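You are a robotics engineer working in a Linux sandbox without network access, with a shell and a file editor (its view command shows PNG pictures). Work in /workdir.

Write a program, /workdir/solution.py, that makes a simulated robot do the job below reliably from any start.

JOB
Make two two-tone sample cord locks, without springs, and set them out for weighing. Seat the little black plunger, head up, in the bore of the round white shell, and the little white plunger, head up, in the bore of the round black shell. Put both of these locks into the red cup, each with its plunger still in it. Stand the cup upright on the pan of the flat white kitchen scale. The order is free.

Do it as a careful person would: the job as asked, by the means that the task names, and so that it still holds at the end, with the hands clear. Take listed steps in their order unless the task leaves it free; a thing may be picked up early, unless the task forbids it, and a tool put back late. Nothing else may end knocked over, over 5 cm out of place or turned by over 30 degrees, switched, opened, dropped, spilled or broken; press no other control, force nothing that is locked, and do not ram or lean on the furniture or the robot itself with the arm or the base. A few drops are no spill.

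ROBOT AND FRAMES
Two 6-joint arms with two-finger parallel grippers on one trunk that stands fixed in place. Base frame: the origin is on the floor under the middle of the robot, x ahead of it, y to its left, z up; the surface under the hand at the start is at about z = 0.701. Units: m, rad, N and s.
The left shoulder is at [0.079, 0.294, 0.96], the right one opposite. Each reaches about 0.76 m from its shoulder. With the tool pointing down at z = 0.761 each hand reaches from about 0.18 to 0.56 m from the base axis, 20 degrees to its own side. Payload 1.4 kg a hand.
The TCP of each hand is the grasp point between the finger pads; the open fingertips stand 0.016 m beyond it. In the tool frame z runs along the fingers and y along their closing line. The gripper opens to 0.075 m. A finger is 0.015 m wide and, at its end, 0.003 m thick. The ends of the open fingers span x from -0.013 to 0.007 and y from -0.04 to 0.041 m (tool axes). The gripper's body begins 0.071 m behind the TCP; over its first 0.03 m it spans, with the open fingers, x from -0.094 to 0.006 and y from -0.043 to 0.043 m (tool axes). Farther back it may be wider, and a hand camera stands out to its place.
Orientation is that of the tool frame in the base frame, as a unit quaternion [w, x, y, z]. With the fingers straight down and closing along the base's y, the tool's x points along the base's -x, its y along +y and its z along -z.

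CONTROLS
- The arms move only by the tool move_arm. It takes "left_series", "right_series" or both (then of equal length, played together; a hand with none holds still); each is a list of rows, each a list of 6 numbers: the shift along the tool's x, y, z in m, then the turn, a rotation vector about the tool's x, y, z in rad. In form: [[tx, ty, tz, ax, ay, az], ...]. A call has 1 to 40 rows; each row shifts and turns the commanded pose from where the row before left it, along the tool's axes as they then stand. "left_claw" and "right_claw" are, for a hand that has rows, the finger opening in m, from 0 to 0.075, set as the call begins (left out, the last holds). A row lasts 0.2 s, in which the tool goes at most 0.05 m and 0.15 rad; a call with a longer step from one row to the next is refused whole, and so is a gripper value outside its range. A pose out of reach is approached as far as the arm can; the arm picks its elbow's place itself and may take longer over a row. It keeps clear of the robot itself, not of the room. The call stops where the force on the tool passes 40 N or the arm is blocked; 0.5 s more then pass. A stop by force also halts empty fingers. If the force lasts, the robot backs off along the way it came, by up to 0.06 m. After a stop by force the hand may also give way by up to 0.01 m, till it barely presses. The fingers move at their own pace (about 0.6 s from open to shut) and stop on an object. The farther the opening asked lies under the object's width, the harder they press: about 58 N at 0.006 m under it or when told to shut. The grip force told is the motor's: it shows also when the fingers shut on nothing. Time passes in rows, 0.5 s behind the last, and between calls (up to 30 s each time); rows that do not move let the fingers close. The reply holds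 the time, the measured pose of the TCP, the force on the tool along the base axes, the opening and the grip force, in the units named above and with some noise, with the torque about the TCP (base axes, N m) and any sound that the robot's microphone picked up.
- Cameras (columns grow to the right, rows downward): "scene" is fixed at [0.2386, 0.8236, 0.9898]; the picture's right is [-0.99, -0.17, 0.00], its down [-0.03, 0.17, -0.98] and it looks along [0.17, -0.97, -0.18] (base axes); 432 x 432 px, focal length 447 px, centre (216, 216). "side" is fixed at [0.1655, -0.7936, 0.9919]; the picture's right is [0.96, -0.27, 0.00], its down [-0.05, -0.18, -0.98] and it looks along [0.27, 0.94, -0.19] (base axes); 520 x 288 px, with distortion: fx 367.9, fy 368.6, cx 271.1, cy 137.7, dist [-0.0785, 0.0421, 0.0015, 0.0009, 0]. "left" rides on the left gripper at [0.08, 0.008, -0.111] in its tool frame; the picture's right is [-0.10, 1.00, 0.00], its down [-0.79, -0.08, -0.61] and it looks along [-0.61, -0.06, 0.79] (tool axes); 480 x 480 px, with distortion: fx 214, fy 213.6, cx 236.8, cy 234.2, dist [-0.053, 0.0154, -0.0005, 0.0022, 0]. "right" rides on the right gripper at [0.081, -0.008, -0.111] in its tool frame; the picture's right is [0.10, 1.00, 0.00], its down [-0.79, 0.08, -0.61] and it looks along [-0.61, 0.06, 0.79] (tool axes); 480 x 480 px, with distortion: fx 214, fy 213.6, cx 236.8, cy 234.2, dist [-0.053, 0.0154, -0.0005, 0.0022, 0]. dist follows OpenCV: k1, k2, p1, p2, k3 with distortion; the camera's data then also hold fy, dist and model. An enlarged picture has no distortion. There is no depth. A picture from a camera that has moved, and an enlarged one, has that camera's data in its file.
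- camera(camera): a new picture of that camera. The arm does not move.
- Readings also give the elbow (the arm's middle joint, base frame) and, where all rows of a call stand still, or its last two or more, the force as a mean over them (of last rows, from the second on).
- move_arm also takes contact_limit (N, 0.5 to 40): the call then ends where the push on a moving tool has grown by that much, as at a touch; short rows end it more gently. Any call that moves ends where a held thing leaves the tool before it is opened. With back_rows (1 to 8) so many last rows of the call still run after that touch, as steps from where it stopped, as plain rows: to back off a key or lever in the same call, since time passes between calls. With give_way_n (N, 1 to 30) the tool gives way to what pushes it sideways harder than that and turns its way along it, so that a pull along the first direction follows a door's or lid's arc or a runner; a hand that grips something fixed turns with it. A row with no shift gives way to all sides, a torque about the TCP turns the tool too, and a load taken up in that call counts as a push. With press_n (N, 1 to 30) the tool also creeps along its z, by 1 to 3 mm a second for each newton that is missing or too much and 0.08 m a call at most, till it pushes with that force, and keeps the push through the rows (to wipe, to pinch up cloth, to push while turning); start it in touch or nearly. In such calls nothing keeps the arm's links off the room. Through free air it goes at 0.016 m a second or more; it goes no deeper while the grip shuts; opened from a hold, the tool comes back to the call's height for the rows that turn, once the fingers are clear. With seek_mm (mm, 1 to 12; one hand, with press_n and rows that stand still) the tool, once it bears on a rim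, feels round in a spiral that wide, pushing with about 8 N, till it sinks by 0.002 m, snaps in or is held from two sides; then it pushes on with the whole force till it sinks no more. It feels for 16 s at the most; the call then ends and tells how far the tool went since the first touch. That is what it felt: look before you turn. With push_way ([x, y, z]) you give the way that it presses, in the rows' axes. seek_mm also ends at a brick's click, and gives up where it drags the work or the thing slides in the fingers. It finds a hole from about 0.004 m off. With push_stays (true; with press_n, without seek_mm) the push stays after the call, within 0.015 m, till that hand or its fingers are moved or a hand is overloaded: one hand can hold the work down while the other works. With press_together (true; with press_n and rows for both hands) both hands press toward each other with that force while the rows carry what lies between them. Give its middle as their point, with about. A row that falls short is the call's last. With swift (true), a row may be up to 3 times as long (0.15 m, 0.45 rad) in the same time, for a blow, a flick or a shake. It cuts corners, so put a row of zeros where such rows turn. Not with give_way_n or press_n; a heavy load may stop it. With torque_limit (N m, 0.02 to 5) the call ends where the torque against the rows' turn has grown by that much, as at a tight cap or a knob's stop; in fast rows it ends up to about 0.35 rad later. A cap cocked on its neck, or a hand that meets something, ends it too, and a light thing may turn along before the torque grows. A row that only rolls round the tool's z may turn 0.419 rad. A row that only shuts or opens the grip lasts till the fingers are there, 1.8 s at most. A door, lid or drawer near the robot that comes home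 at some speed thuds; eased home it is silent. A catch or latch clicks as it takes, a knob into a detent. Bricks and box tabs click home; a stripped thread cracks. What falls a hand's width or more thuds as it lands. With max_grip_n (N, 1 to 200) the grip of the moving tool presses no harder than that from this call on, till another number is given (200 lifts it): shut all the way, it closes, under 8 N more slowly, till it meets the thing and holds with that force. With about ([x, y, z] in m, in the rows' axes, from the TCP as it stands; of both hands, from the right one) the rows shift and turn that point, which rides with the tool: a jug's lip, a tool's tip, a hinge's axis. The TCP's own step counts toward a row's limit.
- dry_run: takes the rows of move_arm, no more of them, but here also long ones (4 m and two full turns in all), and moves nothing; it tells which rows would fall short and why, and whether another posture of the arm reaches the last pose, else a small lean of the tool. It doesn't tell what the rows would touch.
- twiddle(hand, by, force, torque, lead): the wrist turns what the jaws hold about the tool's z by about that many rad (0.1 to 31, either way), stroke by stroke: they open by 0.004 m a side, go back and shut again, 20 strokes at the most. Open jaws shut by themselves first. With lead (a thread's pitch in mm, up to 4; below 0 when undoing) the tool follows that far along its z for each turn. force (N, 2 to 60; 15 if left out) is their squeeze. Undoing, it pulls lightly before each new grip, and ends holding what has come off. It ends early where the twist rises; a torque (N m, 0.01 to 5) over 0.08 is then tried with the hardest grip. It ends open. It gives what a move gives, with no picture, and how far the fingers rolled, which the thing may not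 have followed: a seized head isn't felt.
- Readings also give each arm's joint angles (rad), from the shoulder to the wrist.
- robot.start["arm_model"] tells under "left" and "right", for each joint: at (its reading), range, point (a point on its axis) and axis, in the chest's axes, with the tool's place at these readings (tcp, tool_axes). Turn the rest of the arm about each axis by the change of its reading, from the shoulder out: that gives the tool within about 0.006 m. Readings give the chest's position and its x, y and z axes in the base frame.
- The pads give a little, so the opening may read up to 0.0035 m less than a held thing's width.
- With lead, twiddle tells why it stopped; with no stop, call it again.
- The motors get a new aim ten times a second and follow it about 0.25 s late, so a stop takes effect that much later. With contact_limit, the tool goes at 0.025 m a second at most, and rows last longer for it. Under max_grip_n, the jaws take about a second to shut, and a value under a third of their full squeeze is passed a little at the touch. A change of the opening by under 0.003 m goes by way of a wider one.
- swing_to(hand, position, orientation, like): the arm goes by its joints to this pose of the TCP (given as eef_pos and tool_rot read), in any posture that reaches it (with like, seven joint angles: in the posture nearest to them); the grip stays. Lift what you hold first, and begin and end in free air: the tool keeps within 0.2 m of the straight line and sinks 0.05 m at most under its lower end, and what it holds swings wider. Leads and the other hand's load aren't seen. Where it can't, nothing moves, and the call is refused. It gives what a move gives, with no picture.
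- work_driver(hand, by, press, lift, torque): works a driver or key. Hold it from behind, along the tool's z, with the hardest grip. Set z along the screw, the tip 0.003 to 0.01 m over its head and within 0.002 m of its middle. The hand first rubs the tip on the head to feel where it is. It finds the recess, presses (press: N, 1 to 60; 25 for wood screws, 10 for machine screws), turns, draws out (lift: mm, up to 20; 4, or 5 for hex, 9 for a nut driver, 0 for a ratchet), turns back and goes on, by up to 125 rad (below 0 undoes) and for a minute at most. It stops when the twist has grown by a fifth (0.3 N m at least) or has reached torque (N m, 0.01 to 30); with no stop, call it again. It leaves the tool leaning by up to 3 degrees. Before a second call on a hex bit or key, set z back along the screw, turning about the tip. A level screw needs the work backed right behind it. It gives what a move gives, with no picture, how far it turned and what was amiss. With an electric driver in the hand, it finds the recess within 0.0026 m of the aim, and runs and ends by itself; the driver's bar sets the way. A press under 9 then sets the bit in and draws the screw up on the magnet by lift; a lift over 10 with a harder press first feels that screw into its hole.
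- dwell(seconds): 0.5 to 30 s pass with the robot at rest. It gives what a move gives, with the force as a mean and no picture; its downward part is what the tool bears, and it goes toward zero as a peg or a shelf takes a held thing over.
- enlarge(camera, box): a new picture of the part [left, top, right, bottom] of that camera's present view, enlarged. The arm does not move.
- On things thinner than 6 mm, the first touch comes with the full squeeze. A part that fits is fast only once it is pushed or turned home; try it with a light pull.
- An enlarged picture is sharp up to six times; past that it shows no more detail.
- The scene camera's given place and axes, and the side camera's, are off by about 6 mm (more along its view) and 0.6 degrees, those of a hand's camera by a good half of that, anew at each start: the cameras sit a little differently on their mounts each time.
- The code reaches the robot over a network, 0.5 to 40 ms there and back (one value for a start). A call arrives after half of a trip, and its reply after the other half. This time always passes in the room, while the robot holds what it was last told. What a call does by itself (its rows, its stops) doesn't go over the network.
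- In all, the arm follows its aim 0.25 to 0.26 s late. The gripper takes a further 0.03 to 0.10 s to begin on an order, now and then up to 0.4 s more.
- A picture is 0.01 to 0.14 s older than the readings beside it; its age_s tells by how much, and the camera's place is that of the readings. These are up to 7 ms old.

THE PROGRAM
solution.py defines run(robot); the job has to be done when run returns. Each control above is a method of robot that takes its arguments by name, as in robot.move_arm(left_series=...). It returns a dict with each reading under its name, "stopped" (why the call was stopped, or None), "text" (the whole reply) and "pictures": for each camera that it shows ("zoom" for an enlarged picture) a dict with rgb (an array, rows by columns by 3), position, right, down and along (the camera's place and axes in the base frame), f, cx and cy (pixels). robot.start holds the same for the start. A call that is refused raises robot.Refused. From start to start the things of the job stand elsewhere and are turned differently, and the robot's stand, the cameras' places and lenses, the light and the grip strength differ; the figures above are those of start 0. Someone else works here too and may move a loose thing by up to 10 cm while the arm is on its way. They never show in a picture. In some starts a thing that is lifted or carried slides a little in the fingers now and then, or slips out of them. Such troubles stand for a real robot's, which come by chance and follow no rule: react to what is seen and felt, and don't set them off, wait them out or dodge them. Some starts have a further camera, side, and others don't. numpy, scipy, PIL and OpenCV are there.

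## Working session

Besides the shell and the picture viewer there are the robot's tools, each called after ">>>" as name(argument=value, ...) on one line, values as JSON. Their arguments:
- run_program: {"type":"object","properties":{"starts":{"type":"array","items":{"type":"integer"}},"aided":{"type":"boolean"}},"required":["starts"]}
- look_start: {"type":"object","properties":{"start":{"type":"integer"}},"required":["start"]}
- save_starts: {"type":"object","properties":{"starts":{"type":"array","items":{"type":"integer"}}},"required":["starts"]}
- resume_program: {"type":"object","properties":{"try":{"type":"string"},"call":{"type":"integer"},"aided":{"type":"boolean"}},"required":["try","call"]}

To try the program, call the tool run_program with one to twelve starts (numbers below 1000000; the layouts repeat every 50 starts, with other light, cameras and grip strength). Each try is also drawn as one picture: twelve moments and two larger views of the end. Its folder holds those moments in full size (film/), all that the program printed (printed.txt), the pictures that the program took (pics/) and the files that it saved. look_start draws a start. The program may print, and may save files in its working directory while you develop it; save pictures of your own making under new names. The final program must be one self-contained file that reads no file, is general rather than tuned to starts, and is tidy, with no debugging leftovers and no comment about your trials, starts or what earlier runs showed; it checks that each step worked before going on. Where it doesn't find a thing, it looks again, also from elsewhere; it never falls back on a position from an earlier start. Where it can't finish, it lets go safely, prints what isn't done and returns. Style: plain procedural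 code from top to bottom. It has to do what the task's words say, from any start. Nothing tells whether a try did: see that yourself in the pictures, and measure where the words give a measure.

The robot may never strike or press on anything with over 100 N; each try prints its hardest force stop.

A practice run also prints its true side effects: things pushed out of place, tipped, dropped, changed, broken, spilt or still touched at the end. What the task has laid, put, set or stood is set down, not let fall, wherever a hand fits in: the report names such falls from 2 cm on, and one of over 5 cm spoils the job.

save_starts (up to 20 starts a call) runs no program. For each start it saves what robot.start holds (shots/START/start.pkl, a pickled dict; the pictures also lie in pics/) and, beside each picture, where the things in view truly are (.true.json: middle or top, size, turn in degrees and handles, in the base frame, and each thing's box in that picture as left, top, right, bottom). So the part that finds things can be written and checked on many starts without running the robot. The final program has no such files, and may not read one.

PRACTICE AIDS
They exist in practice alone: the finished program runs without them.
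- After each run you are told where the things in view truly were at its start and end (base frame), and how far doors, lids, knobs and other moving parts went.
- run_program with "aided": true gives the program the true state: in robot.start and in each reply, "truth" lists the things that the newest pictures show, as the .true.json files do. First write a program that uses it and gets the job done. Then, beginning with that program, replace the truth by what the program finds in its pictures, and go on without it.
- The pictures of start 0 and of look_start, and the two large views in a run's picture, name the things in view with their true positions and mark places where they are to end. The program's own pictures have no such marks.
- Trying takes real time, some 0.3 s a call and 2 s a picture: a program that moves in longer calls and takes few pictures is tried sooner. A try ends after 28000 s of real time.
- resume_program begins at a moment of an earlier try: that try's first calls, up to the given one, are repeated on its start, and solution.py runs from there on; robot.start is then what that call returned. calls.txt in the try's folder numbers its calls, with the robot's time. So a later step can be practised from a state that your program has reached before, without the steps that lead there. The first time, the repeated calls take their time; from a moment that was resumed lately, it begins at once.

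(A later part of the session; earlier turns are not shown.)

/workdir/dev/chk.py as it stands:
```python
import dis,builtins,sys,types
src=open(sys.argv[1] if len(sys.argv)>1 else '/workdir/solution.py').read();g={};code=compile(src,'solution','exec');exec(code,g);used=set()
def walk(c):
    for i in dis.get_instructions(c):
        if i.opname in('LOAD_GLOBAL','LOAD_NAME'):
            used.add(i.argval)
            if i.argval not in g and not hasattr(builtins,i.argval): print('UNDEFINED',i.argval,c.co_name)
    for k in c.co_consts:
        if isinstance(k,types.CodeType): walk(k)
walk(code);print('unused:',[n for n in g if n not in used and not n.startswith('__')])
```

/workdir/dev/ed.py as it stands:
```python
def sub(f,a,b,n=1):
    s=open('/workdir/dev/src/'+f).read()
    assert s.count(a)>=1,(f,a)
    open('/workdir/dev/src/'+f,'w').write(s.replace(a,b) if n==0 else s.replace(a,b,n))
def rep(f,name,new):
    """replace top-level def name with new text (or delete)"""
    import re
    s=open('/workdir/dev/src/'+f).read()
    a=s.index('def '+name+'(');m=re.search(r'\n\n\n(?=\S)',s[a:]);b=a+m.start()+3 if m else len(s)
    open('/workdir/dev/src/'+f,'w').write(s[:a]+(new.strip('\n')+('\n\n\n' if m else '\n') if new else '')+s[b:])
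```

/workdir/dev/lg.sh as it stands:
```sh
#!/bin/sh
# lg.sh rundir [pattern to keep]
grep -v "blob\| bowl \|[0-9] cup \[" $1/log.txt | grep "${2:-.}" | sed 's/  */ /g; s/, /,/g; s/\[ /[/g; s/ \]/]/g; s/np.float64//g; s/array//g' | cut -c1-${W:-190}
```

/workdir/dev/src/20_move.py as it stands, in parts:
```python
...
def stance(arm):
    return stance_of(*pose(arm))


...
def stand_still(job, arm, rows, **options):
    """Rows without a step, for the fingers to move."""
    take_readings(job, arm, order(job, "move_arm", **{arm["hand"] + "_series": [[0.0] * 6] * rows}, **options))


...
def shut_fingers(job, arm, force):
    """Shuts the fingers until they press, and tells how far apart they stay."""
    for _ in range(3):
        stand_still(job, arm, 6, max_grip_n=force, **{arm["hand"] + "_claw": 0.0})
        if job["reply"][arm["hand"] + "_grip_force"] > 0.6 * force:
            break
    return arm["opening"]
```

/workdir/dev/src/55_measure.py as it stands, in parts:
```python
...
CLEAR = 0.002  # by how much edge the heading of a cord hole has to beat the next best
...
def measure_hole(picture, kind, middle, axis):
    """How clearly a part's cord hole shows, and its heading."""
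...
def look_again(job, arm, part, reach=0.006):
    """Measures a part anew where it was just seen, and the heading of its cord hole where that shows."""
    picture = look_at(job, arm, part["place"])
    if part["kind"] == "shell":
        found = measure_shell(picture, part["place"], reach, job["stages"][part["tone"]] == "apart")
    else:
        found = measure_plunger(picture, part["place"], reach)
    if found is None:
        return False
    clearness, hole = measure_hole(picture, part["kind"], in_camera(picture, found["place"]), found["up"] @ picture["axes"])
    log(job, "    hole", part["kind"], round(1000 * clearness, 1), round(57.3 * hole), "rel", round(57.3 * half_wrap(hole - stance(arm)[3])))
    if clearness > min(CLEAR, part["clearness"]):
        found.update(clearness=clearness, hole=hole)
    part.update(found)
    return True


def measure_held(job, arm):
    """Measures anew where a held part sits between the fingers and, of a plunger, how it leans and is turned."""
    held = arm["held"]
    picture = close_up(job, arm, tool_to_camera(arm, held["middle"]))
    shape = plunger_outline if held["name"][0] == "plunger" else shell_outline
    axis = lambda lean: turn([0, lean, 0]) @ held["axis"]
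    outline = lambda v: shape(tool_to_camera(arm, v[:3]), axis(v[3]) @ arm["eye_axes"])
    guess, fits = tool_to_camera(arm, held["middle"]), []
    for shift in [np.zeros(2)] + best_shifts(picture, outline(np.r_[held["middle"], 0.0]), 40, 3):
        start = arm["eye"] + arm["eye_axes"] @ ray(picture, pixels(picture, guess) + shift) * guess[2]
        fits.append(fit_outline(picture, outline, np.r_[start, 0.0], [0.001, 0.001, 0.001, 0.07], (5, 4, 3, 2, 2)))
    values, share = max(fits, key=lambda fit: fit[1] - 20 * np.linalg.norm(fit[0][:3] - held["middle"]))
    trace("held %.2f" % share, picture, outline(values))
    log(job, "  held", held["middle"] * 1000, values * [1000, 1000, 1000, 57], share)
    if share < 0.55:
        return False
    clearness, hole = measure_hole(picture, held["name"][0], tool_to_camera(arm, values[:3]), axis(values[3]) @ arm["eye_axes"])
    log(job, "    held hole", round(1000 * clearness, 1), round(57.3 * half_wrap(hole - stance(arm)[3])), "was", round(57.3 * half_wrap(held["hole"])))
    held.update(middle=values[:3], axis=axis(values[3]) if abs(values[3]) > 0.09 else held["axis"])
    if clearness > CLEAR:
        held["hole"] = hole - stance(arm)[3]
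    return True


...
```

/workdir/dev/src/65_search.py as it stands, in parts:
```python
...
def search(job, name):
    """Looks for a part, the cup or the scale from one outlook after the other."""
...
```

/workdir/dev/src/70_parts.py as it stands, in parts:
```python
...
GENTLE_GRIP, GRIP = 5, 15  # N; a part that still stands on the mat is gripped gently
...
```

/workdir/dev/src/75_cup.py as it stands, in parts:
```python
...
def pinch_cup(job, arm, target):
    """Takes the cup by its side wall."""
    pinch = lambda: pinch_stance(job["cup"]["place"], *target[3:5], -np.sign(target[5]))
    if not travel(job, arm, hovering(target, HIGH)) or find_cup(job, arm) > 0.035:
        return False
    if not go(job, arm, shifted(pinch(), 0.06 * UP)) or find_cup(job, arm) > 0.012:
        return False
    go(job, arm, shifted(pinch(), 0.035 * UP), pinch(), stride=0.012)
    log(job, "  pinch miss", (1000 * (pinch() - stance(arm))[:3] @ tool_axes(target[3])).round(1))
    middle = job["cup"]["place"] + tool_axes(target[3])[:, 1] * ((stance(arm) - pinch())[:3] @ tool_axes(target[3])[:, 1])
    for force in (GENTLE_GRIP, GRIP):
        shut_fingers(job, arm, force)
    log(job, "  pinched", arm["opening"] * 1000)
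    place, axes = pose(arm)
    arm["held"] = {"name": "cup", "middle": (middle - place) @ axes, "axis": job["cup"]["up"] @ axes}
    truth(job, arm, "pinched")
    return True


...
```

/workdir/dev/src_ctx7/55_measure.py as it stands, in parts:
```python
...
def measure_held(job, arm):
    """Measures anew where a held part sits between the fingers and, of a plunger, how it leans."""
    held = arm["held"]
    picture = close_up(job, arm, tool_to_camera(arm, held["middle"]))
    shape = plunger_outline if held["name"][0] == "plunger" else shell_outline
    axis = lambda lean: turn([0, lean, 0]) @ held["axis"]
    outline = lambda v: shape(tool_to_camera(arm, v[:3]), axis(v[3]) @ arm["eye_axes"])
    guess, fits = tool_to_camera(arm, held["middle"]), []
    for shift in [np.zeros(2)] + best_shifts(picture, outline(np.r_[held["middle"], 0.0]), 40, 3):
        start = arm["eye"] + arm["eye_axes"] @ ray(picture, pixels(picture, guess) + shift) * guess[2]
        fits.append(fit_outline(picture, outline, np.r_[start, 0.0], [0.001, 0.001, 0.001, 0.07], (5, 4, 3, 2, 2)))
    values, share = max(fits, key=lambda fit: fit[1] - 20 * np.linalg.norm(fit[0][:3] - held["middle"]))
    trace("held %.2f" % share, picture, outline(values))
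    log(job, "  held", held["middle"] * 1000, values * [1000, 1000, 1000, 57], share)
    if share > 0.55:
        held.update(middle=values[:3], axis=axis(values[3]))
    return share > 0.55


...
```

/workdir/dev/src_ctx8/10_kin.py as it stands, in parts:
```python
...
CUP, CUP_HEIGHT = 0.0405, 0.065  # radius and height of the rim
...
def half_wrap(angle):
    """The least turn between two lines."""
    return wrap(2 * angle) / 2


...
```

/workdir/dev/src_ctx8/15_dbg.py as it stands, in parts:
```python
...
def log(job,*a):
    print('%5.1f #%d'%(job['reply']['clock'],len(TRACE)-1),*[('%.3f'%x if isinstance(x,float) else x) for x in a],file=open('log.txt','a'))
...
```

```bash
cd /workdir; cat > dev/t44.py <<'E'
import glob,re,sys,numpy as np
def cup(l):
    m=re.search(r're\[(-?\d+), (-?\d+), (-?\d+)\]/(\d+)',l);return np.array([int(x) for x in m.groups()]) if m else None
def sh(l): return [[int(x) for x in m] for m in re.findall(r'sh\[(-?\d+), (-?\d+), (-?\d+)\]/(\d+)',l)]
for r in sorted(sum((glob.glob('runs/'+a+'*') for a in sys.argv[1:]),[])):
    last=None;out=[];tilt=None
    for l in open(r+'/log.txt'):
        if 'FILL' in l: tilt=l.split()[-1]
        if ' depth ' in l: dep=re.sub(r' +',' ',l.split('depth')[1].strip())
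        if 'MOVE CUP' in l: mv=[np.array(x.split(),float) for x in re.findall(r'\[([^\]]*)\]',l)][1]
        if 'pinch miss' in l: pm=re.sub(r' +',' ',l.split('miss')[1].strip())
        if ' pinched ' in l and 'TRUTH' not in l: op=l.split()[-1]
        if 'TRUTH' in l:
            c=cup(l)
            if c is None: continue
            if 'TRUTH low' in l and last is not None: out.append('low t%s %s d%s tilt%d z%s'%(tilt[:4],dep,(c-last)[:3].tolist(),c[3],max(s[2] for s in sh(l)) if sh(l) else '?'))
            if 'TRUTH pinched' in l and last is not None: out.append('PINCH yaw%.1f t%.2f r%.2f miss%s op%s d%s tilt%d locks%s'%(*mv[3:],pm,op[:3],(c-last)[:3].tolist(),c[3],[s[3] for s in sh(l)]))
            last=c
    print(r[5:]);[print('   ',o) for o in out]
E
python3 dev/t44.py 045 046
```

```text
045_start111
    low t0.55 [ 1.9 0.6 -44. ] d[-1, -1, 0] tilt1 z721
    low t0.27 [ 1. -0.1 -44.4] d[-4, 1, 0] tilt1 z721
    PINCH yaw-0.4 t0.75 r0.16 miss[ 0.2 -1.6 0. ] op5.4 d[0, 1, 0] tilt1 locks[1, 1]
045_start206
    low t0.55 [ 2. 0.6 -45.7] d[0, 0, 0] tilt0 z718
    low t0.27 [ 0.4 0. -46.4] d[-2, 0, 0] tilt1 z720
    PINCH yaw-0.6 t0.92 r0.16 miss[-0.6 -2.4 1.1] op6.2 d[1, 2, 1] tilt2 locks[98, 2]
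045_start327
    PINCH yaw1.0 t0.85 r-0.16 miss[1.4 0.8 0. ] op5.5 d[3, 1, 3] tilt3 locks[0, 0]
045_start415
    low t0.55 [ 3.2 1.8 -43.7] d[0, 0, 0] tilt0 z721
    low t0.27 [ -3.6 0.1 -49.1] d[-8, 4, 0] tilt0 z716
    PINCH yaw0.8 t0.92 r-0.16 miss[-0.4 0.4 0.7] op6.3 d[-1, 0, 0] tilt1 locks[1, 1]
045_start516
    low t0.55 [ 2.6 0.3 -44. ] d[-1, -1, 0] tilt1 z720
    PINCH yaw-0.4 t0.75 r0.16 miss[-0.5 0.5 1. ] op5.0 d[1, -1, 1] tilt2 locks[2, 0]
046_start17
    low t0.55 [ 0.2 0.7 -46.6] d[0, 0, 0] tilt0 z719
    low t0.27 [ 0.4 0.4 -45.9] d[-2, 1, 1] tilt1 z720
    PINCH yaw-0.5 t0.75 r0.16 miss[0.4 1.1 0.9] op5.2 d[1, -1, 1] tilt2 locks[2, 2]
046_start18
    low t0.55 [ -0.2 0.6 -45.4] d[0, 0, 0] tilt0 z719
    low t0.27 [ 0.1 1. -46.4] d[-2, 0, 1] tilt1 z719
    PINCH yaw-0.7 t0.85 r0.16 miss[ 1.1 -0.9 1.8] op5.5 d[3, 1, 2] tilt4 locks[4, 4]
046_start19
    low t0.55 [ 0.3 -1.4 -45.8] d[0, 0, 0] tilt0 z719
    low t0.27 [ 1.1 1.8 -45.1] d[-4, -1, 2] tilt4 z720
    PINCH yaw0.2 t0.92 r-0.16 miss[0.1 2.8 0.8] op5.8 d[2, -3, 2] tilt4 locks[117, 4]
046_start20
    low t0.55 [ 2.4 -0.3 -45.1] d[0, 0, 0] tilt0 z720
    low t0.27 [ 2.9 0.8 -44.2] d[-1, 0, 0] tilt1 z720
    PINCH yaw-0.6 t0.75 r0.16 miss[0.4 1.5 0. ] op5.3 d[-1, -2, 1] tilt2 locks[2, 2]
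046_start327
    PINCH yaw1.0 t0.85 r-0.16 miss[-0.4 3.2 1.9] op5.5 d[2, 0, 3] tilt5 locks[0, 0]
    low t0.55 [ -0.2 -1. -44.9] d[1, -1, 0] tilt1 z718
    low t0.27 [ 0.7 1. -44.3] d[-2, 1, 0] tilt0 z722
    PINCH yaw0.7 t0.65 r-0.16 miss[2.6 0.6 3.7] op4.9 d[2, 1, 1] tilt3 locks[3, 3]
046_start516
    low t0.55 [ -0. 1.2 -44.5] d[-1, 0, 0] tilt0 z720
    low t0.27 [ -1. 0.8 -40.4] d[0, -1, 0] tilt1 z726
    PINCH yaw-0.5 t0.75 r0.16 miss[ 2.6 -0.6 1. ] op5.0 d[5, 0, 2] tilt4 locks[4, 4]
```

```bash
cd /workdir; awk '$0 ~ / 37[2-9]\./' runs/046_start19/calls.txt | cut -c1-200; head -3 runs/046_start19/calls.txt | cut -c1-200
cat > solution.py <<'E'
import numpy as np
def show(robot,label,r):
    T=robot.camera(camera='left')['truth']
    print(label,'op %.1f f %.0f'%(1000*r['left_opening'],r['left_grip_force']),*['%s%s/%s'%(t['name'].split()[-1][:2],np.round(np.array(t['centre'])*1000).astype(int).tolist(),t['tilt']) for t in T if t['name'] in('cord lock shell','red cup for rejects')])
def run(robot):
    Z=[[0.0]*6]
    for c in (0.0165,0.0132,0.0099,0.0066,0.0033,0.0):
        r=robot.move_arm(left_series=Z*3,left_claw=c,max_grip_n=5);show(robot,c,r)
    r=robot.move_arm(left_series=Z*6,left_claw=0.0,max_grip_n=15);show(robot,15,r)
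E
```

```text
287 372.1 s move_arm
288 372.1 s enlarge
289 373.8 s move_arm
290 377.1 s move_arm
291 378.8 s move_arm
292 378.8 s camera
1 1.6 s move_arm
2 3.1 s move_arm
3 3.1 s enlarge
```

>>> resume_program(try="046_start19", call=289, aided=true)

```text
start 19: the program ran to its end; ended at 385 s after 14 calls; force stops 0; side effects: reject cup is still touched; picture: runs/047_start19/film.png
truly, at the start (base frame, m): cord lock plunger middle [0.337, -0.12, 0.709], turned -81.0 degrees; shell bore top [0.268, 0.169, 0.702], turned -119.0 degrees; cord lock plunger middle [0.307, 0.01, 0.709], turned 49.0 degrees; shell bore top [0.41, 0.182, 0.702], turned -5.0 degrees; cord lock shell middle [0.41, 0.182, 0.709], turned -5.0 degrees; red cup for rejects middle [0.51, 0.14, 0.734], turned -90.0 degrees; cord lock shell middle [0.268, 0.169, 0.709], turned -119.0 degrees; kitchen scale pan top [0.708, 0.11, 0.719], turned -90.0 degrees; cord lock middle [0.508, 0.279, 0.718], turned 20.0 degrees; cord lock middle [0.509, 0.301, 0.717], turned -157.0 degrees; cord lock middle [0.523, 0.259, 0.718], turned -3.0 degrees; cord lock middle [0.513, 0.326, 0.718], turned 151.0 degrees; cord lock middle [0.532, 0.324, 0.718], turned 180.0 degrees; cord lock middle [0.541, 0.259, 0.718], turned -14.0 degrees; cord lock middle [0.539, 0.298, 0.718], turned 122.0 degrees; cord lock middle [0.527, 0.348, 0.718], turned -66.0 degrees
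truly, at the end (base frame, m): cord lock plunger middle [0.497, 0.138, 0.717], turned -98.0 degrees; shell bore top [0.497, 0.137, 0.708], turned -92.0 degrees; shell bore top [0.518, 0.13, 0.709], turned -4.0 degrees; cord lock shell middle [0.518, 0.131, 0.715], turned -4.0 degrees; red cup for rejects middle [0.504, 0.135, 0.736], turned -93.0 degrees; cord lock shell middle [0.497, 0.138, 0.715], turned -92.0 degrees; kitchen scale pan top [0.708, 0.11, 0.719], turned -90.0 degrees; cord lock middle [0.523, 0.259, 0.718], turned -3.0 degrees; small spring middle [0.518, 0.088, 0.703], turned 123.0 degrees; small spring middle [0.452, 0.094, 0.703], turned -145.0 degrees; cord lock middle [0.541, 0.259, 0.718], turned -14.0 degrees; small spring middle [0.532, 0.087, 0.703], turned 60.0 degrees; small spring middle [0.456, 0.086, 0.703], turned -84.0 degrees; small spring middle [0.479, 0.078, 0.703], turned -148.0 degrees; small spring middle [0.468, 0.075, 0.703], turned 104.0 degrees; cord lock middle [0.508, 0.279, 0.718], turned 20.0 degrees
truly, parts that move: kitchen scale tare button slides from 0 (shut) to 2 (open) mm: -0 at the start, -0 to -0 on the way, -0 at the end
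0.0165 op 17.5 f 0 sh[517, 133, 713]/0 re[503, 138, 734]/0 sh[496, 141, 713]/0
0.0132 op 14.0 f 0 sh[517, 133, 713]/0 re[503, 138, 734]/0 sh[496, 141, 713]/0
0.0099 op 10.0 f 0 sh[517, 133, 713]/0 re[503, 138, 734]/0 sh[496, 141, 713]/0
0.0066 op 6.7 f 4 sh[518, 132, 715]/2 re[504, 136, 735]/2 sh[497, 139, 714]/2
0.0033 op 6.7 f 3 sh[518, 132, 714]/2 re[504, 136, 735]/2 sh[497, 139, 714]/2
0.0 op 6.7 f 3 sh[518, 132, 714]/2 re[504, 136, 735]/2 sh[497, 139, 714]/2
15 op 5.7 f 19 sh[518, 131, 715]/3 re[504, 135, 736]/3 sh[497, 138, 715]/3
```

```bash
cd /workdir/dev; python3 - <<'E'
exec(open('ed.py').read())
sub('75_cup.py','''    for force in (GENTLE_GRIP, GRIP):
        shut_fingers(job, arm, force)
''','''    for opening in (0.0132, 0.0099, 0.0066, 0.0033):  # shut at once, the fingers would jolt the light cup
        stand_still(job, arm, 2, max_grip_n=GENTLE_GRIP, **{arm["hand"] + "_claw": opening})
    shut_fingers(job, arm, GRIP)
''')
sub('55_measure.py','''    if clearness > CLEAR:
        held["hole"] = hole - stance(arm)[3]''','''    if clearness > (CLEAR if abs(half_wrap(hole - stance(arm)[3] - held["hole"])) < 0.6 else 3 * CLEAR):
        held["hole"] = hole - stance(arm)[3]''')
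E
cd ..; grep -h "held hole" runs/04[456]*/log.txt | awk '{d=($6-$8+270)%180-90; if ($5>1.5) printf "%s:%d ", $5, d}'; echo; dev/mk.sh dev/none.py; python3 dev/chk.py
```

```text
4.000:1 2.000:-3 2.400:3 3.900:0 3.600:0 4.600:0 4.800:0 2.500:3 2.400:-3 2.400:0 2.100:0 2.000:0 2.100:3 2.100:0 3.100:0 2.400:0 1.800:0 4.900:0 2.200:0 2.100:0 8.900:0 1.800:0 1.800:0 7.500:0 3.400:1 2.600:0 6.100:0 1.700:3 2.700:-78 2.100:-3 2.000:0 2.000:3 1.600:75 7.100:0 2.100:0 5.000:0 1.900:0 2.700:0 2.800:3 2.400:-81 3.300:0 
unused: ['time', 'run']
```

```bash
cd /workdir/dev; python3 - <<'E'
exec(open('ed.py').read())
s=open('src/55_measure.py').read()
a=s.index('    clearness, hole = measure_hole(picture, held["name"][0]');b=s.index('    held.update(middle=values[:3]')
s=s[:a]+s[b:]
a=s.index('    if clearness > (CLEAR if');b=s.index('    return True',a)
s=s[:a]+s[b:]
s=s.replace('how it leans and is turned."""','how it leans."""')
open('src/55_measure.py','w').write(s)
E
sed -n '/^def measure_held/,/^def measure_cup/p' src/55_measure.py | tail -10; cd ..; dev/mk.sh dev/none.py; python3 dev/chk.py
```

```text
    values, share = max(fits, key=lambda fit: fit[1] - 20 * np.linalg.norm(fit[0][:3] - held["middle"]))
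    trace("held %.2f" % share, picture, outline(values))
    log(job, "  held", held["middle"] * 1000, values * [1000, 1000, 1000, 57], share)
    if share < 0.55:
        return False
    held.update(middle=values[:3], axis=axis(values[3]) if abs(values[3]) > 0.09 else held["axis"])
    return True


def measure_cup(job, arm, guess):
unused: ['time', 'run']
```

>>> run_program(starts=[21,23,24,25,26,28,29,30,131,32])

```text
start 21: the program ran to its end; ended at 386 s after 271 calls; force stops 0; side effects: none; picture: runs/048_start21/film.png
truly, at the start (base frame, m): cord lock plunger middle [0.344, -0.194, 0.709], turned -152.0 degrees; shell bore top [0.391, 0.194, 0.702], turned 92.0 degrees; cord lock plunger middle [0.276, -0.091, 0.709], turned 149.0 degrees; shell bore top [0.372, -0.021, 0.702], turned 96.0 degrees; cord lock shell middle [0.372, -0.021, 0.709], turned 96.0 degrees; red cup for rejects middle [0.5, 0.099, 0.734], turned -91.0 degrees; cord lock shell middle [0.391, 0.194, 0.709], turned 92.0 degrees; kitchen scale pan top [0.708, 0.06, 0.719], turned -90.0 degrees; captive push button middle [0.509, 0.25, 0.724], slid to -0.0 (shut 0.0, open 0.003); cord lock middle [0.508, 0.229, 0.718], turned 20.0 degrees; cord lock middle [0.509, 0.25, 0.717], turned -157.0 degrees; cord lock middle [0.513, 0.276, 0.718], turned 151.0 degrees; captive push button middle [0.51, 0.283, 0.717], slid to -0.0 (shut 0.0, open 0.003); cord lock middle [0.523, 0.209, 0.718], turned -3.0 degrees; captive push button middle [0.522, 0.217, 0.716], slid to -0.0 (shut 0.0, open 0.003); cord lock middle [0.532, 0.274, 0.718], turned 180.0 degrees
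truly, at the end (base frame, m): cord lock plunger middle [0.683, 0.073, 0.733], turned -66.0 degrees; shell bore top [0.683, 0.073, 0.724], turned 113.0 degrees; cord lock plunger middle [0.705, 0.056, 0.733], turned 108.0 degrees; shell bore top [0.705, 0.056, 0.724], turned 102.0 degrees; cord lock shell middle [0.705, 0.056, 0.731], turned 102.0 degrees; red cup for rejects middle [0.689, 0.065, 0.752], turned -125.0 degrees; cord lock shell middle [0.683, 0.073, 0.731], turned 113.0 degrees; kitchen scale pan top [0.708, 0.06, 0.719], turned -90.0 degrees; captive push button middle [0.51, 0.283, 0.717], slid to -0.0 (shut 0.0, open 0.003); cord lock middle [0.513, 0.276, 0.718], turned 151.0 degrees; cord lock middle [0.527, 0.298, 0.718], turned -66.0 degrees; captive push button middle [0.509, 0.25, 0.724], slid to -0.0 (shut 0.0, open 0.003); captive push button middle [0.533, 0.303, 0.716], slid to -0.0 (shut 0.0, open 0.003); cord lock middle [0.509, 0.25, 0.717], turned -157.0 degrees; captive push button middle [0.53, 0.281, 0.716], slid to -0.0 (shut 0.0, open 0.003); cord lock middle [0.532, 0.274, 0.718], turned 180.0 degrees
truly, parts that move: captive push button slides from 0 (shut) to 3 (open) mm: -0 at the start, -0 to -0 on the way, -0 at the end; kitchen scale tare button slides from 0 (shut) to 2 (open) mm: -0 at the start, -0 to -0 on the way, -0 at the end

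start 23: the program ran to its end; ended at 362 s after 268 calls; force stops 0; side effects: none; picture: runs/048_start23/film.png
truly, at the start (base frame, m): cord lock plunger middle [0.301, 0.016, 0.709], turned -27.0 degrees; shell bore top [0.372, 0.162, 0.702], turned 2.0 degrees; cord lock plunger middle [0.306, -0.096, 0.709], turned 97.0 degrees; shell bore top [0.223, 0.06, 0.702], turned 132.0 degrees; cord lock shell middle [0.223, 0.06, 0.709], turned 132.0 degrees; red cup for rejects middle [0.471, 0.149, 0.734], turned -7.0 degrees; cord lock shell middle [0.372, 0.162, 0.709], turned 2.0 degrees; kitchen scale pan top [0.658, 0.11, 0.719], turned -90.0 degrees; cord lock middle [0.458, 0.279, 0.718], turned 20.0 degrees; cord lock middle [0.473, 0.259, 0.718], turned -3.0 degrees; cord lock middle [0.459, 0.3, 0.717], turned -157.0 degrees; cord lock middle [0.491, 0.259, 0.718], turned -14.0 degrees; cord lock middle [0.463, 0.326, 0.718], turned 151.0 degrees; cord lock middle [0.489, 0.298, 0.718], turned 122.0 degrees; cord lock middle [0.482, 0.324, 0.718], turned 180.0 degrees; cord lock middle [0.508, 0.281, 0.718], turned -173.0 degrees
truly, at the end (base frame, m): cord lock plunger middle [0.637, 0.119, 0.733], turned -10.0 degrees; shell bore top [0.637, 0.119, 0.724], turned -9.0 degrees; cord lock plunger middle [0.659, 0.111, 0.733], turned 125.0 degrees; shell bore top [0.659, 0.111, 0.724], turned 127.0 degrees; cord lock shell middle [0.659, 0.111, 0.731], turned 127.0 degrees; red cup for rejects middle [0.645, 0.116, 0.752], turned -18.0 degrees; cord lock shell middle [0.637, 0.119, 0.731], turned -9.0 degrees; kitchen scale pan top [0.658, 0.11, 0.719], turned -90.0 degrees; cord lock middle [0.463, 0.326, 0.718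], turned 151.0 degrees; cord lock middle [0.477, 0.348, 0.718], turned -66.0 degrees; cord lock middle [0.459, 0.3, 0.717], turned -157.0 degrees; cord lock middle [0.458, 0.279, 0.718], turned 20.0 degrees; cord lock middle [0.489, 0.298, 0.718], turned 122.0 degrees; cord lock middle [0.511, 0.356, 0.718], turned -26.0 degrees; cord lock middle [0.473, 0.259, 0.718], turned -3.0 degrees; steel bowl middle [0.511, 0.302, 0.732], turned -90.0 degrees
truly, parts that move: captive push button slides from 0 (shut) to 3 (open) mm: -0 at the start, -0 to -0 on the way, -0 at the end; kitchen scale tare button slides from 0 (shut) to 2 (open) mm: -0 at the start, -0 to -0 on the way, -0 at the end

start 24: the program ran to its end; ended at 318 s after 222 calls; force stops 0; side effects: none; picture: runs/048_start24/film.png
truly, at the start (base frame, m): cord lock plunger middle [0.302, 0.169, 0.709], turned 87.0 degrees; shell bore top [0.27, 0.128, 0.702], turned -56.0 degrees; cord lock plunger middle [0.318, -0.071, 0.709], turned -176.0 degrees; shell bore top [0.316, 0.262, 0.702], turned 167.0 degrees; cord lock shell middle [0.316, 0.262, 0.709], turned 167.0 degrees; red cup for rejects middle [0.46, 0.19, 0.734], turned -90.0 degrees; cord lock shell middle [0.27, 0.128, 0.709], turned -56.0 degrees; kitchen scale pan top [0.658, 0.16, 0.719], turned -90.0 degrees; captive push button middle [0.459, 0.35, 0.724], slid to -0.0 (shut 0.0, open 0.003); cord lock middle [0.463, 0.376, 0.718], turned 151.0 degrees; cord lock middle [0.459, 0.35, 0.717], turned -157.0 degrees; cord lock middle [0.458, 0.329, 0.718], turned 20.0 degrees; cord lock middle [0.477, 0.398, 0.718], turned -66.0 degrees; cord lock middle [0.482, 0.374, 0.718], turned 180.0 degrees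; cord lock middle [0.473, 0.309, 0.718], turned -3.0 degrees; cord lock middle [0.489, 0.348, 0.718], turned 122.0 degrees
truly, at the end (base frame, m): cord lock plunger middle [0.649, 0.169, 0.733], turned -164.0 degrees; shell bore top [0.649, 0.169, 0.724], turned 16.0 degrees; cord lock plunger middle [0.668, 0.163, 0.732], turned 81.0 degrees; shell bore top [0.675, 0.169, 0.733], turned 86.0 degrees; cord lock shell middle [0.67, 0.164, 0.732], turned 86.0 degrees; red cup for rejects middle [0.656, 0.162, 0.752], turned -96.0 degrees; cord lock shell middle [0.649, 0.169, 0.731], turned 16.0 degrees; kitchen scale pan top [0.658, 0.16, 0.719], turned -90.0 degrees; captive push button middle [0.459, 0.35, 0.724], slid to -0.0 (shut 0.0, open 0.003); cord lock middle [0.463, 0.376, 0.718], turned 151.0 degrees; cord lock middle [0.459, 0.35, 0.717], turned -157.0 degrees; cord lock middle [0.458, 0.329, 0.718], turned 20.0 degrees; cord lock middle [0.477, 0.398, 0.718], turned -66.0 degrees; cord lock middle [0.482, 0.374, 0.718], turned 180.0 degrees; cord lock middle [0.473, 0.309, 0.718], turned -3.0 degrees; cord lock middle [0.489, 0.348, 0.718], turned 122.0 degrees
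truly, parts that move: captive push button slides from 0 (shut) to 3 (open) mm: -0 at the start, -0 to -0 on the way, -0 at the end; kitchen scale tare button slides from 0 (shut) to 2 (open) mm: -0 at the start, -0 to -0 on the way, -0 at the end

start 25: the program ran to its end; ended at 385 s after 270 calls; force stops 0; side effects: none; picture: runs/048_start25/film.png
truly, at the start (base frame, m): cord lock plunger middle [0.355, -0.168, 0.709], turned -6.0 degrees; shell bore top [0.311, 0.237, 0.702], turned 77.0 degrees; cord lock plunger middle [0.35, -0.088, 0.709], turned -53.0 degrees; shell bore top [0.254, -0.099, 0.702], turned -58.0 degrees; cord lock shell middle [0.254, -0.099, 0.709], turned -58.0 degrees; red cup for rejects middle [0.466, 0.092, 0.734], turned 12.0 degrees; cord lock shell middle [0.311, 0.237, 0.709], turned 77.0 degrees; kitchen scale pan top [0.658, 0.06, 0.719], turned -90.0 degrees; cord lock middle [0.458, 0.229, 0.718], turned 20.0 degrees; captive push button middle [0.459, 0.25, 0.724], slid to -0.0 (shut 0.0, open 0.003); cord lock middle [0.473, 0.209, 0.718], turned -3.0 degrees; cord lock middle [0.459, 0.25, 0.717], turned -157.0 degrees; cord lock middle [0.491, 0.209, 0.718], turned -14.0 degrees; captive push button middle [0.493, 0.216, 0.716], slid to -0.0 (shut 0.0, open 0.003); cord lock middle [0.463, 0.276, 0.718], turned 151.0 degrees; cord lock middle [0.489, 0.248, 0.718], turned 122.0 degrees
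truly, at the end (base frame, m): cord lock plunger middle [0.642, 0.069, 0.733], turned 105.0 degrees; shell bore top [0.642, 0.069, 0.724], turned 99.0 degrees; cord lock plunger middle [0.662, 0.058, 0.733], turned 10.0 degrees; shell bore top [0.662, 0.058, 0.724], turned 7.0 degrees; cord lock shell middle [0.662, 0.058, 0.731], turned 7.0 degrees; red cup for rejects middle [0.649, 0.064, 0.752], turned -4.0 degrees; cord lock shell middle [0.642, 0.069, 0.731], turned 99.0 degrees; kitchen scale pan top [0.658, 0.06, 0.719], turned -90.0 degrees; cord lock middle [0.477, 0.298, 0.718], turned -66.0 degrees; cord lock middle [0.463, 0.276, 0.718], turned 151.0 degrees; captive push button middle [0.459, 0.25, 0.724], slid to -0.0 (shut 0.0, open 0.003); captive push button middle [0.483, 0.303, 0.716], slid to -0.0 (shut 0.0, open 0.003); cord lock middle [0.459, 0.25, 0.717], turned -157.0 degrees; cord lock middle [0.482, 0.274, 0.718], turned 180.0 degrees; captive push button middle [0.5, 0.283, 0.724], slid to -0.0 (shut 0.0, open 0.003); cord lock middle [0.458, 0.229, 0.718], turned 20.0 degrees
truly, parts that move: captive push button slides from 0 (shut) to 3 (open) mm: -0 at the start, -0 to -0 on the way, -0 at the end; kitchen scale tare button slides from 0 (shut) to 2 (open) mm: -0 at the start, -0 to -0 on the way, -0 at the end

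start 26: the program ran to its end; ended at 410 s after 310 calls; force stops 0; side effects: none; picture: runs/048_start26/film.png
truly, at the start (base frame, m): cord lock plunger middle [0.286, -0.059, 0.709], turned -67.0 degrees; shell bore top [0.373, 0.236, 0.702], turned 152.0 degrees; cord lock plunger middle [0.322, 0.04, 0.709], turned 25.0 degrees; shell bore top [0.322, 0.003, 0.702], turned 9.0 degrees; cord lock shell middle [0.322, 0.003, 0.709], turned 9.0 degrees; red cup for rejects middle [0.46, 0.14, 0.734], turned -90.0 degrees; cord lock shell middle [0.373, 0.236, 0.709], turned 152.0 degrees; kitchen scale pan top [0.658, 0.11, 0.719], turned -90.0 degrees; captive push button middle [0.459, 0.3, 0.724], slid to -0.0 (shut 0.0, open 0.003); cord lock middle [0.458, 0.279, 0.718], turned 20.0 degrees; cord lock middle [0.459, 0.3, 0.717], turned -157.0 degrees; cord lock middle [0.473, 0.259, 0.718], turned -3.0 degrees; cord lock middle [0.463, 0.326, 0.718], turned 151.0 degrees; cord lock middle [0.491, 0.259, 0.718], turned -14.0 degrees; cord lock middle [0.489, 0.298, 0.718], turned 122.0 degrees; cord lock middle [0.482, 0.324, 0.718], turned 180.0 degrees
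truly, at the end (base frame, m): cord lock plunger middle [0.635, 0.112, 0.733], turned -75.0 degrees; shell bore top [0.635, 0.112, 0.724], turned 101.0 degrees; cord lock plunger middle [0.657, 0.104, 0.733], turned 109.0 degrees; shell bore top [0.657, 0.104, 0.724], turned 108.0 degrees; cord lock shell middle [0.657, 0.104, 0.731], turned 108.0 degrees; red cup for rejects middle [0.643, 0.109, 0.752], turned -98.0 degrees; cord lock shell middle [0.635, 0.112, 0.731], turned 101.0 degrees; kitchen scale pan top [0.658, 0.11, 0.719], turned -90.0 degrees; cord lock middle [0.463, 0.326, 0.718], turned 151.0 degrees; cord lock middle [0.477, 0.348, 0.718], turned -66.0 degrees; cord lock middle [0.459, 0.3, 0.717], turned -157.0 degrees; cord lock middle [0.482, 0.324, 0.718], turned 180.0 degrees; cord lock middle [0.458, 0.279, 0.718], turned 20.0 degrees; cord lock middle [0.5, 0.333, 0.717], turned 16.0 degrees; cord lock middle [0.489, 0.298, 0.718], turned 122.0 degrees; cord lock middle [0.511, 0.356, 0.718], turned -26.0 degrees
truly, parts that move: captive push button slides from 0 (shut) to 3 (open) mm: -0 at the start, -0 to -0 on the way, -0 at the end; kitchen scale tare button slides from 0 (shut) to 2 (open) mm: -0 at the start, -0 to -0 on the way, -0 at the end

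start 28: the program ran to its end; ended at 402 s after 295 calls; force stops 0; side effects: none; picture: runs/048_start28/film.png
truly, at the start (base frame, m): cord lock plunger middle [0.393, -0.076, 0.709], turned -178.0 degrees; shell bore top [0.261, 0.009, 0.702], turned -101.0 degrees; cord lock plunger middle [0.211, -0.165, 0.709], turned -44.0 degrees; shell bore top [0.324, 0.172, 0.702], turned -32.0 degrees; cord lock shell middle [0.324, 0.172, 0.709], turned -32.0 degrees; red cup for rejects middle [0.46, 0.09, 0.734], turned -90.0 degrees; cord lock shell middle [0.261, 0.009, 0.709], turned -101.0 degrees; kitchen scale pan top [0.658, 0.06, 0.719], turned -90.0 degrees; cord lock middle [0.458, 0.229, 0.718], turned 20.0 degrees; captive push button middle [0.459, 0.25, 0.724], slid to -0.0 (shut 0.0, open 0.003); cord lock middle [0.473, 0.209, 0.718], turned -3.0 degrees; cord lock middle [0.459, 0.25, 0.717], turned -157.0 degrees; cord lock middle [0.491, 0.209, 0.718], turned -14.0 degrees; cord lock middle [0.463, 0.276, 0.718], turned 151.0 degrees; cord lock middle [0.489, 0.248, 0.718], turned 122.0 degrees; captive push button middle [0.493, 0.253, 0.722], slid to -0.0 (shut 0.0, open 0.003)
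truly, at the end (base frame, m): cord lock plunger middle [0.633, 0.068, 0.733], turned -53.0 degrees; shell bore top [0.633, 0.068, 0.724], turned -53.0 degrees; cord lock plunger middle [0.656, 0.059, 0.733], turned -5.0 degrees; shell bore top [0.656, 0.059, 0.724], turned -6.0 degrees; cord lock shell middle [0.656, 0.059, 0.731], turned -6.0 degrees; red cup for rejects middle [0.639, 0.065, 0.752], turned -90.0 degrees; cord lock shell middle [0.633, 0.068, 0.731], turned -53.0 degrees; kitchen scale pan top [0.658, 0.06, 0.719], turned -90.0 degrees; cord lock middle [0.477, 0.298, 0.718], turned -66.0 degrees; cord lock middle [0.463, 0.276, 0.718], turned 151.0 degrees; captive push button middle [0.459, 0.25, 0.724], slid to -0.0 (shut 0.0, open 0.003); cord lock middle [0.459, 0.25, 0.717], turned -157.0 degrees; cord lock middle [0.482, 0.274, 0.718], turned 180.0 degrees; captive push button middle [0.5, 0.283, 0.724], slid to -0.0 (shut 0.0, open 0.003); cord lock middle [0.511, 0.306, 0.718], turned -26.0 degrees; cord lock middle [0.458, 0.229, 0.718], turned 20.0 degrees
truly, parts that move: captive push button slides from 0 (shut) to 3 (open) mm: -0 at the start, -0 to -0 on the way, -0 at the end; kitchen scale tare button slides from 0 (shut) to 2 (open) mm: -0 at the start, -0 to -0 on the way, -0 at the end

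start 29: the program ran to its end; ended at 444 s after 361 calls; force stops 0; side effects: none; picture: runs/048_start29/film.png
truly, at the start (base frame, m): cord lock plunger middle [0.389, -0.015, 0.709], turned -52.0 degrees; shell bore top [0.368, 0.256, 0.702], turned 19.0 degrees; cord lock plunger middle [0.222, -0.048, 0.709], turned 100.0 degrees; shell bore top [0.331, 0.03, 0.702], turned -115.0 degrees; cord lock shell middle [0.331, 0.03, 0.709], turned -115.0 degrees; red cup for rejects middle [0.46, 0.14, 0.734], turned -90.0 degrees; cord lock shell middle [0.368, 0.256, 0.709], turned 19.0 degrees; kitchen scale pan top [0.658, 0.11, 0.719], turned -90.0 degrees; captive push button middle [0.459, 0.3, 0.724], slid to -0.0 (shut 0.0, open 0.003); cord lock middle [0.458, 0.279, 0.718], turned 20.0 degrees; cord lock middle [0.473, 0.259, 0.718], turned -3.0 degrees; cord lock middle [0.459, 0.3, 0.717], turned -157.0 degrees; cord lock middle [0.463, 0.326, 0.718], turned 151.0 degrees; cord lock middle [0.491, 0.259, 0.718], turned -14.0 degrees; cord lock middle [0.489, 0.298, 0.718], turned 122.0 degrees; cord lock middle [0.482, 0.324, 0.718], turned 180.0 degrees
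truly, at the end (base frame, m): cord lock plunger middle [0.642, 0.12, 0.734], turned -2.0 degrees; shell bore top [0.643, 0.114, 0.727], turned -7.0 degrees; cord lock plunger middle [0.661, 0.117, 0.733], turned 102.0 degrees; shell bore top [0.661, 0.117, 0.724], turned -78.0 degrees; cord lock shell middle [0.661, 0.117, 0.731], turned -78.0 degrees; red cup for rejects middle [0.641, 0.117, 0.752], turned -94.0 degrees; cord lock shell middle [0.642, 0.118, 0.732], turned -7.0 degrees; kitchen scale pan top [0.658, 0.11, 0.719], turned -90.0 degrees; captive push button middle [0.459, 0.3, 0.724], slid to -0.0 (shut 0.0, open 0.003); cord lock middle [0.463, 0.326, 0.718], turned 151.0 degrees; cord lock middle [0.477, 0.348, 0.718], turned -66.0 degrees; cord lock middle [0.459, 0.3, 0.717], turned -157.0 degrees; cord lock middle [0.458, 0.279, 0.718], turned 20.0 degrees; cord lock middle [0.482, 0.324, 0.718], turned 180.0 degrees; captive push button middle [0.5, 0.333, 0.724], slid to -0.0 (shut 0.0, open 0.003); cord lock middle [0.5, 0.333, 0.717], turned 16.0 degrees
truly, parts that move: captive push button slides from 0 (shut) to 3 (open) mm: -0 at the start, -0 to -0 on the way, -0 at the end; kitchen scale tare button slides from 0 (shut) to 2 (open) mm: -0 at the start, -0 to -0 on the way, -0 at the end
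Not done: the lock with the white shell is not seen in the cup.

start 30: the program ran to its end; ended at 322 s after 254 calls; force stops 0; side effects: none; picture: runs/048_start30/film.png
truly, at the start (base frame, m): cord lock plunger middle [0.314, 0.057, 0.709], turned 60.0 degrees; shell bore top [0.33, 0.136, 0.702], turned -179.0 degrees; cord lock plunger middle [0.372, 0.044, 0.709], turned 57.0 degrees; shell bore top [0.394, 0.171, 0.702], turned 6.0 degrees; cord lock shell middle [0.394, 0.171, 0.709], turned 6.0 degrees; red cup for rejects middle [0.51, 0.14, 0.734], turned -90.0 degrees; cord lock shell middle [0.33, 0.136, 0.709], turned -179.0 degrees; kitchen scale pan top [0.708, 0.11, 0.719], turned -90.0 degrees; captive push button middle [0.509, 0.3, 0.724], slid to -0.0 (shut 0.0, open 0.003); cord lock middle [0.508, 0.279, 0.718], turned 20.0 degrees; cord lock middle [0.509, 0.3, 0.717], turned -157.0 degrees; cord lock middle [0.523, 0.259, 0.718], turned -3.0 degrees; cord lock middle [0.513, 0.326, 0.718], turned 151.0 degrees; cord lock middle [0.541, 0.259, 0.718], turned -14.0 degrees; cord lock middle [0.539, 0.298, 0.718], turned 122.0 degrees; cord lock middle [0.532, 0.324, 0.718], turned 180.0 degrees
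truly, at the end (base frame, m): cord lock plunger middle [0.685, 0.122, 0.733], turned 21.0 degrees; shell bore top [0.685, 0.122, 0.724], turned -159.0 degrees; cord lock plunger middle [0.71, 0.118, 0.733], turned -11.0 degrees; shell bore top [0.71, 0.118, 0.724], turned -11.0 degrees; cord lock shell middle [0.71, 0.118, 0.731], turned -11.0 degrees; red cup for rejects middle [0.693, 0.12, 0.752], turned -81.0 degrees; cord lock shell middle [0.685, 0.122, 0.731], turned -159.0 degrees; kitchen scale pan top [0.708, 0.11, 0.719], turned -90.0 degrees; captive push button middle [0.509, 0.3, 0.724], slid to -0.0 (shut 0.0, open 0.003); cord lock middle [0.513, 0.326, 0.718], turned 151.0 degrees; cord lock middle [0.527, 0.348, 0.718], turned -66.0 degrees; cord lock middle [0.509, 0.3, 0.717], turned -157.0 degrees; cord lock middle [0.508, 0.279, 0.718], turned 20.0 degrees; cord lock middle [0.532, 0.324, 0.718], turned 180.0 degrees; captive push button middle [0.55, 0.333, 0.724], slid to -0.0 (shut 0.0, open 0.003); cord lock middle [0.539, 0.298, 0.718], turned 122.0 degrees
truly, parts that move: captive push button slides from 0 (shut) to 3 (open) mm: -0 at the start, -0 to -0 on the way, -0 at the end; kitchen scale tare button slides from 0 (shut) to 2 (open) mm: -0 at the start, -0 to -0 on the way, -0 at the end

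start 131: the program ran to its end; ended at 523 s after 375 calls; force stops 0; side effects: none; picture: runs/048_start131/film.png
truly, at the start (base frame, m): cord lock plunger middle [0.424, -0.047, 0.709], turned 123.0 degrees; shell bore top [0.626, 0.027, 0.702], turned 13.0 degrees; cord lock plunger middle [0.478, -0.024, 0.709], turned 24.0 degrees; shell bore top [0.633, 0.138, 0.702], turned 175.0 degrees; cord lock shell middle [0.633, 0.138, 0.709], turned 175.0 degrees; red cup for rejects middle [0.59, -0.11, 0.734], turned 180.0 degrees; cord lock shell middle [0.626, 0.027, 0.709], turned 13.0 degrees; kitchen scale pan top [0.56, -0.308, 0.719], turned 180.0 degrees; plastic box middle [0.3, -0.191, 0.74], turned -147.0 degrees; kitchen scale tare button middle [0.505, -0.204, 0.72], slid to -0.0 (shut 0.0, open 0.002); bowl of soapy water middle [0.088, -0.275, 0.725], turned 180.0 degrees; kitchen scale middle [0.56, -0.29, 0.71], turned 180.0 degrees; captive push button middle [0.235, -0.507, 0.712], slid to -0.0 (shut 0.0, open 0.003); cord lock middle [0.261, -0.517, 0.713], turned 55.0 degrees; cord lock middle [0.233, -0.514, 0.713], turned -145.0 degrees; drawcord middle [0.52, -0.45, 0.702]
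truly, at the end (base frame, m): cord lock plunger middle [0.459, 0.025, 0.715], turned -128.0 degrees; shell bore top [0.459, 0.025, 0.706], turned 46.0 degrees; cord lock plunger middle [0.465, 0.04, 0.713], turned 103.0 degrees; shell bore top [0.476, 0.042, 0.716], turned -78.0 degrees; cord lock shell middle [0.469, 0.041, 0.715], turned -78.0 degrees; red cup for rejects middle [0.465, 0.021, 0.734], turned 178.0 degrees; cord lock shell middle [0.459, 0.025, 0.713], turned 46.0 degrees; kitchen scale pan top [0.56, -0.308, 0.719], turned 180.0 degrees; small spring middle [0.483, -0.053, 0.703], turned -42.0 degrees; small spring middle [0.517, -0.071, 0.703], turned -56.0 degrees; small spring middle [0.476, -0.055, 0.703], turned 149.0 degrees; small spring middle [0.476, -0.065, 0.703], turned -43.0 degrees; small spring middle [0.475, -0.038, 0.703], turned -166.0 degrees; small spring middle [0.468, -0.047, 0.703], turned -94.0 degrees; small spring middle [0.466, -0.065, 0.703], turned 24.0 degrees; small spring middle [0.494, -0.094, 0.703], turned -175.0 degrees
truly, parts that move: kitchen scale tare button slides from 0 (shut) to 2 (open) mm: -0 at the start, -0 to -0 on the way, -0 at the end; captive push button slides from 0 (shut) to 3 (open) mm: -0 at the start, -0 to -0 on the way, -0 at the end
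CAP

start 32: the program ran to its end; ended at 387 s after 310 calls; force stops 0; side effects: none; picture: runs/048_start32/film.png
truly, at the start (base frame, m): cord lock plunger middle [0.307, -0.083, 0.709], turned 55.0 degrees; shell bore top [0.34, 0.153, 0.702], turned -111.0 degrees; cord lock plunger middle [0.378, -0.068, 0.709], turned 117.0 degrees; shell bore top [0.294, 0.195, 0.702], turned -45.0 degrees; cord lock shell middle [0.294, 0.195, 0.709], turned -45.0 degrees; red cup for rejects middle [0.46, 0.14, 0.734], turned -90.0 degrees; cord lock shell middle [0.34, 0.153, 0.709], turned -111.0 degrees; kitchen scale pan top [0.658, 0.11, 0.719], turned -90.0 degrees; captive push button middle [0.459, 0.3, 0.724], slid to -0.0 (shut 0.0, open 0.003); cord lock middle [0.458, 0.279, 0.718], turned 20.0 degrees; cord lock middle [0.473, 0.259, 0.718], turned -3.0 degrees; cord lock middle [0.459, 0.3, 0.717], turned -157.0 degrees; cord lock middle [0.463, 0.326, 0.718], turned 151.0 degrees; cord lock middle [0.491, 0.259, 0.718], turned -14.0 degrees; cord lock middle [0.489, 0.298, 0.718], turned 122.0 degrees; captive push button middle [0.493, 0.303, 0.722], slid to -0.0 (shut 0.0, open 0.003)
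truly, at the end (base frame, m): cord lock plunger middle [0.637, 0.118, 0.733], turned 58.0 degrees; shell bore top [0.637, 0.118, 0.724], turned -120.0 degrees; cord lock plunger middle [0.664, 0.105, 0.733], turned 129.0 degrees; shell bore top [0.664, 0.105, 0.724], turned -50.0 degrees; cord lock shell middle [0.664, 0.105, 0.731], turned -50.0 degrees; red cup for rejects middle [0.646, 0.114, 0.752], turned -102.0 degrees; cord lock shell middle [0.637, 0.118, 0.731], turned -120.0 degrees; kitchen scale pan top [0.658, 0.11, 0.719], turned -90.0 degrees; captive push button middle [0.459, 0.3, 0.724], slid to -0.0 (shut 0.0, open 0.003); cord lock middle [0.463, 0.326, 0.718], turned 151.0 degrees; cord lock middle [0.477, 0.348, 0.718], turned -66.0 degrees; cord lock middle [0.459, 0.3, 0.717], turned -157.0 degrees; captive push button middle [0.483, 0.353, 0.716], slid to -0.0 (shut 0.0, open 0.003); cord lock middle [0.482, 0.324, 0.718], turned 180.0 degrees; cord lock middle [0.458, 0.279, 0.718], turned 20.0 degrees; captive push button middle [0.5, 0.333, 0.724], slid to -0.0 (shut 0.0, open 0.003)
truly, parts that move: captive push button slides from 0 (shut) to 3 (open) mm: -0 at the start, -0 to -0 on the way, -0 at the end; kitchen scale tare button slides from 0 (shut) to 2 (open) mm: -0 at the start, -0 to -0 on the way, -0 at the end
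```

```bash
cd /workdir; W=140 dev/lg.sh runs/048_start131 "SEAT\|SHIFT\|FILL\|PUSH\|MOVE\|SCALE\|PEER\|in cup\|SEARCH\|STOP\|NO \|LOST\|STUCK\|depth\|grip\|LET GO\|HAND\|CALIB"
```

```text
 23.5 #15 CALIBRATED [0.46 -0.07 0.45 -1.43 -0.18 -1.35 -1.82 1.18 0.86 2.3 -2.06 0.56] 0.560 9
 23.5 #15 SEAT black [('shell','black'),('plunger','white')] 2.107 5.521 left 0.500
 23.5 #15 SHIFT ('shell','black') [0.34 0.04 0.7] 1.338 left 0.700
 63.6 #15 HAND left [0.37 0.09 0.7] [([2.6,2.4,-2.3]),([2.7,2.3,-2.]),([2.7,2.3,-2.])]
 76.9 #20 grip 18.400
 90.8 #21 SEAT black [('shell','black'),('plunger','white')] 2.107 2.117 right 0.300
116.8 #21 HAND right [0.39 -0.34 0.7] [([-1.2,-1.3,1.7]),([-1.3,-1.3,2.1]),([-1.3,-1.3,2.])]
121.2 #23 MOVED ('shell','black') [-8.64 20.54 -0.]
135.9 #28 SEAT black [] 1.659 2.339 right 0.200
167.1 #39 grip 9.200
201.1 #59 LET GO 
201.1 #59 PUSH ('shell','black') 0.200 left 0.000
210.4 #61 MOVED ('shell','black') [15.74 -13.83 0.]
227.3 #66 FILL black 3.033 right 0.550
236.4 #68 MOVED ('shell','black') [-12.15 20.08 0.]
248.9 #73 grip 17.600
259.6 #76 depth [0.8 -2.7 -44.4]
263.0 #76 SEAT white [('shell','white'),('plunger','black')] 0.502 7.919 left 0.700
263.0 #76 SHIFT ('shell','white') [0.34 0.04 0.7] 3.027 left 0.700
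311.6 #83 grip 18.000
326.1 #84 SEAT white [('shell','white'),('plunger','black')] 0.702 0.754 right 0.200
341.4 #86 MOVED ('shell','white') [-10.32 19.15 -0.]
349.6 #90 SEAT white [] 0.379 1.002 right 0.200
372.2 #100 grip 8.600
389.4 #108 LET GO 
389.4 #108 PUSH ('shell','white') 0.200 left 0.000
398.4 #110 MOVED ('shell','white') [13.65 -15.15 0.]
415.5 #116 FILL white 5.333 right 0.270
415.5 #116 MOVE CUP [0.45 0.03 0.7] 0.760 right [0.55 -0.08 0.75 0.96 0.5 -0.16] [0.42 0.06 0.75 0.85 0.5 -0.16]
455.6 #120 FILL white 0.710 left 0.270
472.5 #125 grip 17.800
482.5 #128 depth [3.1 0.3 -40.7]
485.5 #128 PEER 1.590 left
492.4 #130 in cup black 0.389 [4.5 19. 0.]
492.4 #130 in cup white 0.680 [-7. 3. 0.]
492.4 #130 SEARCH ('shell','black')
```

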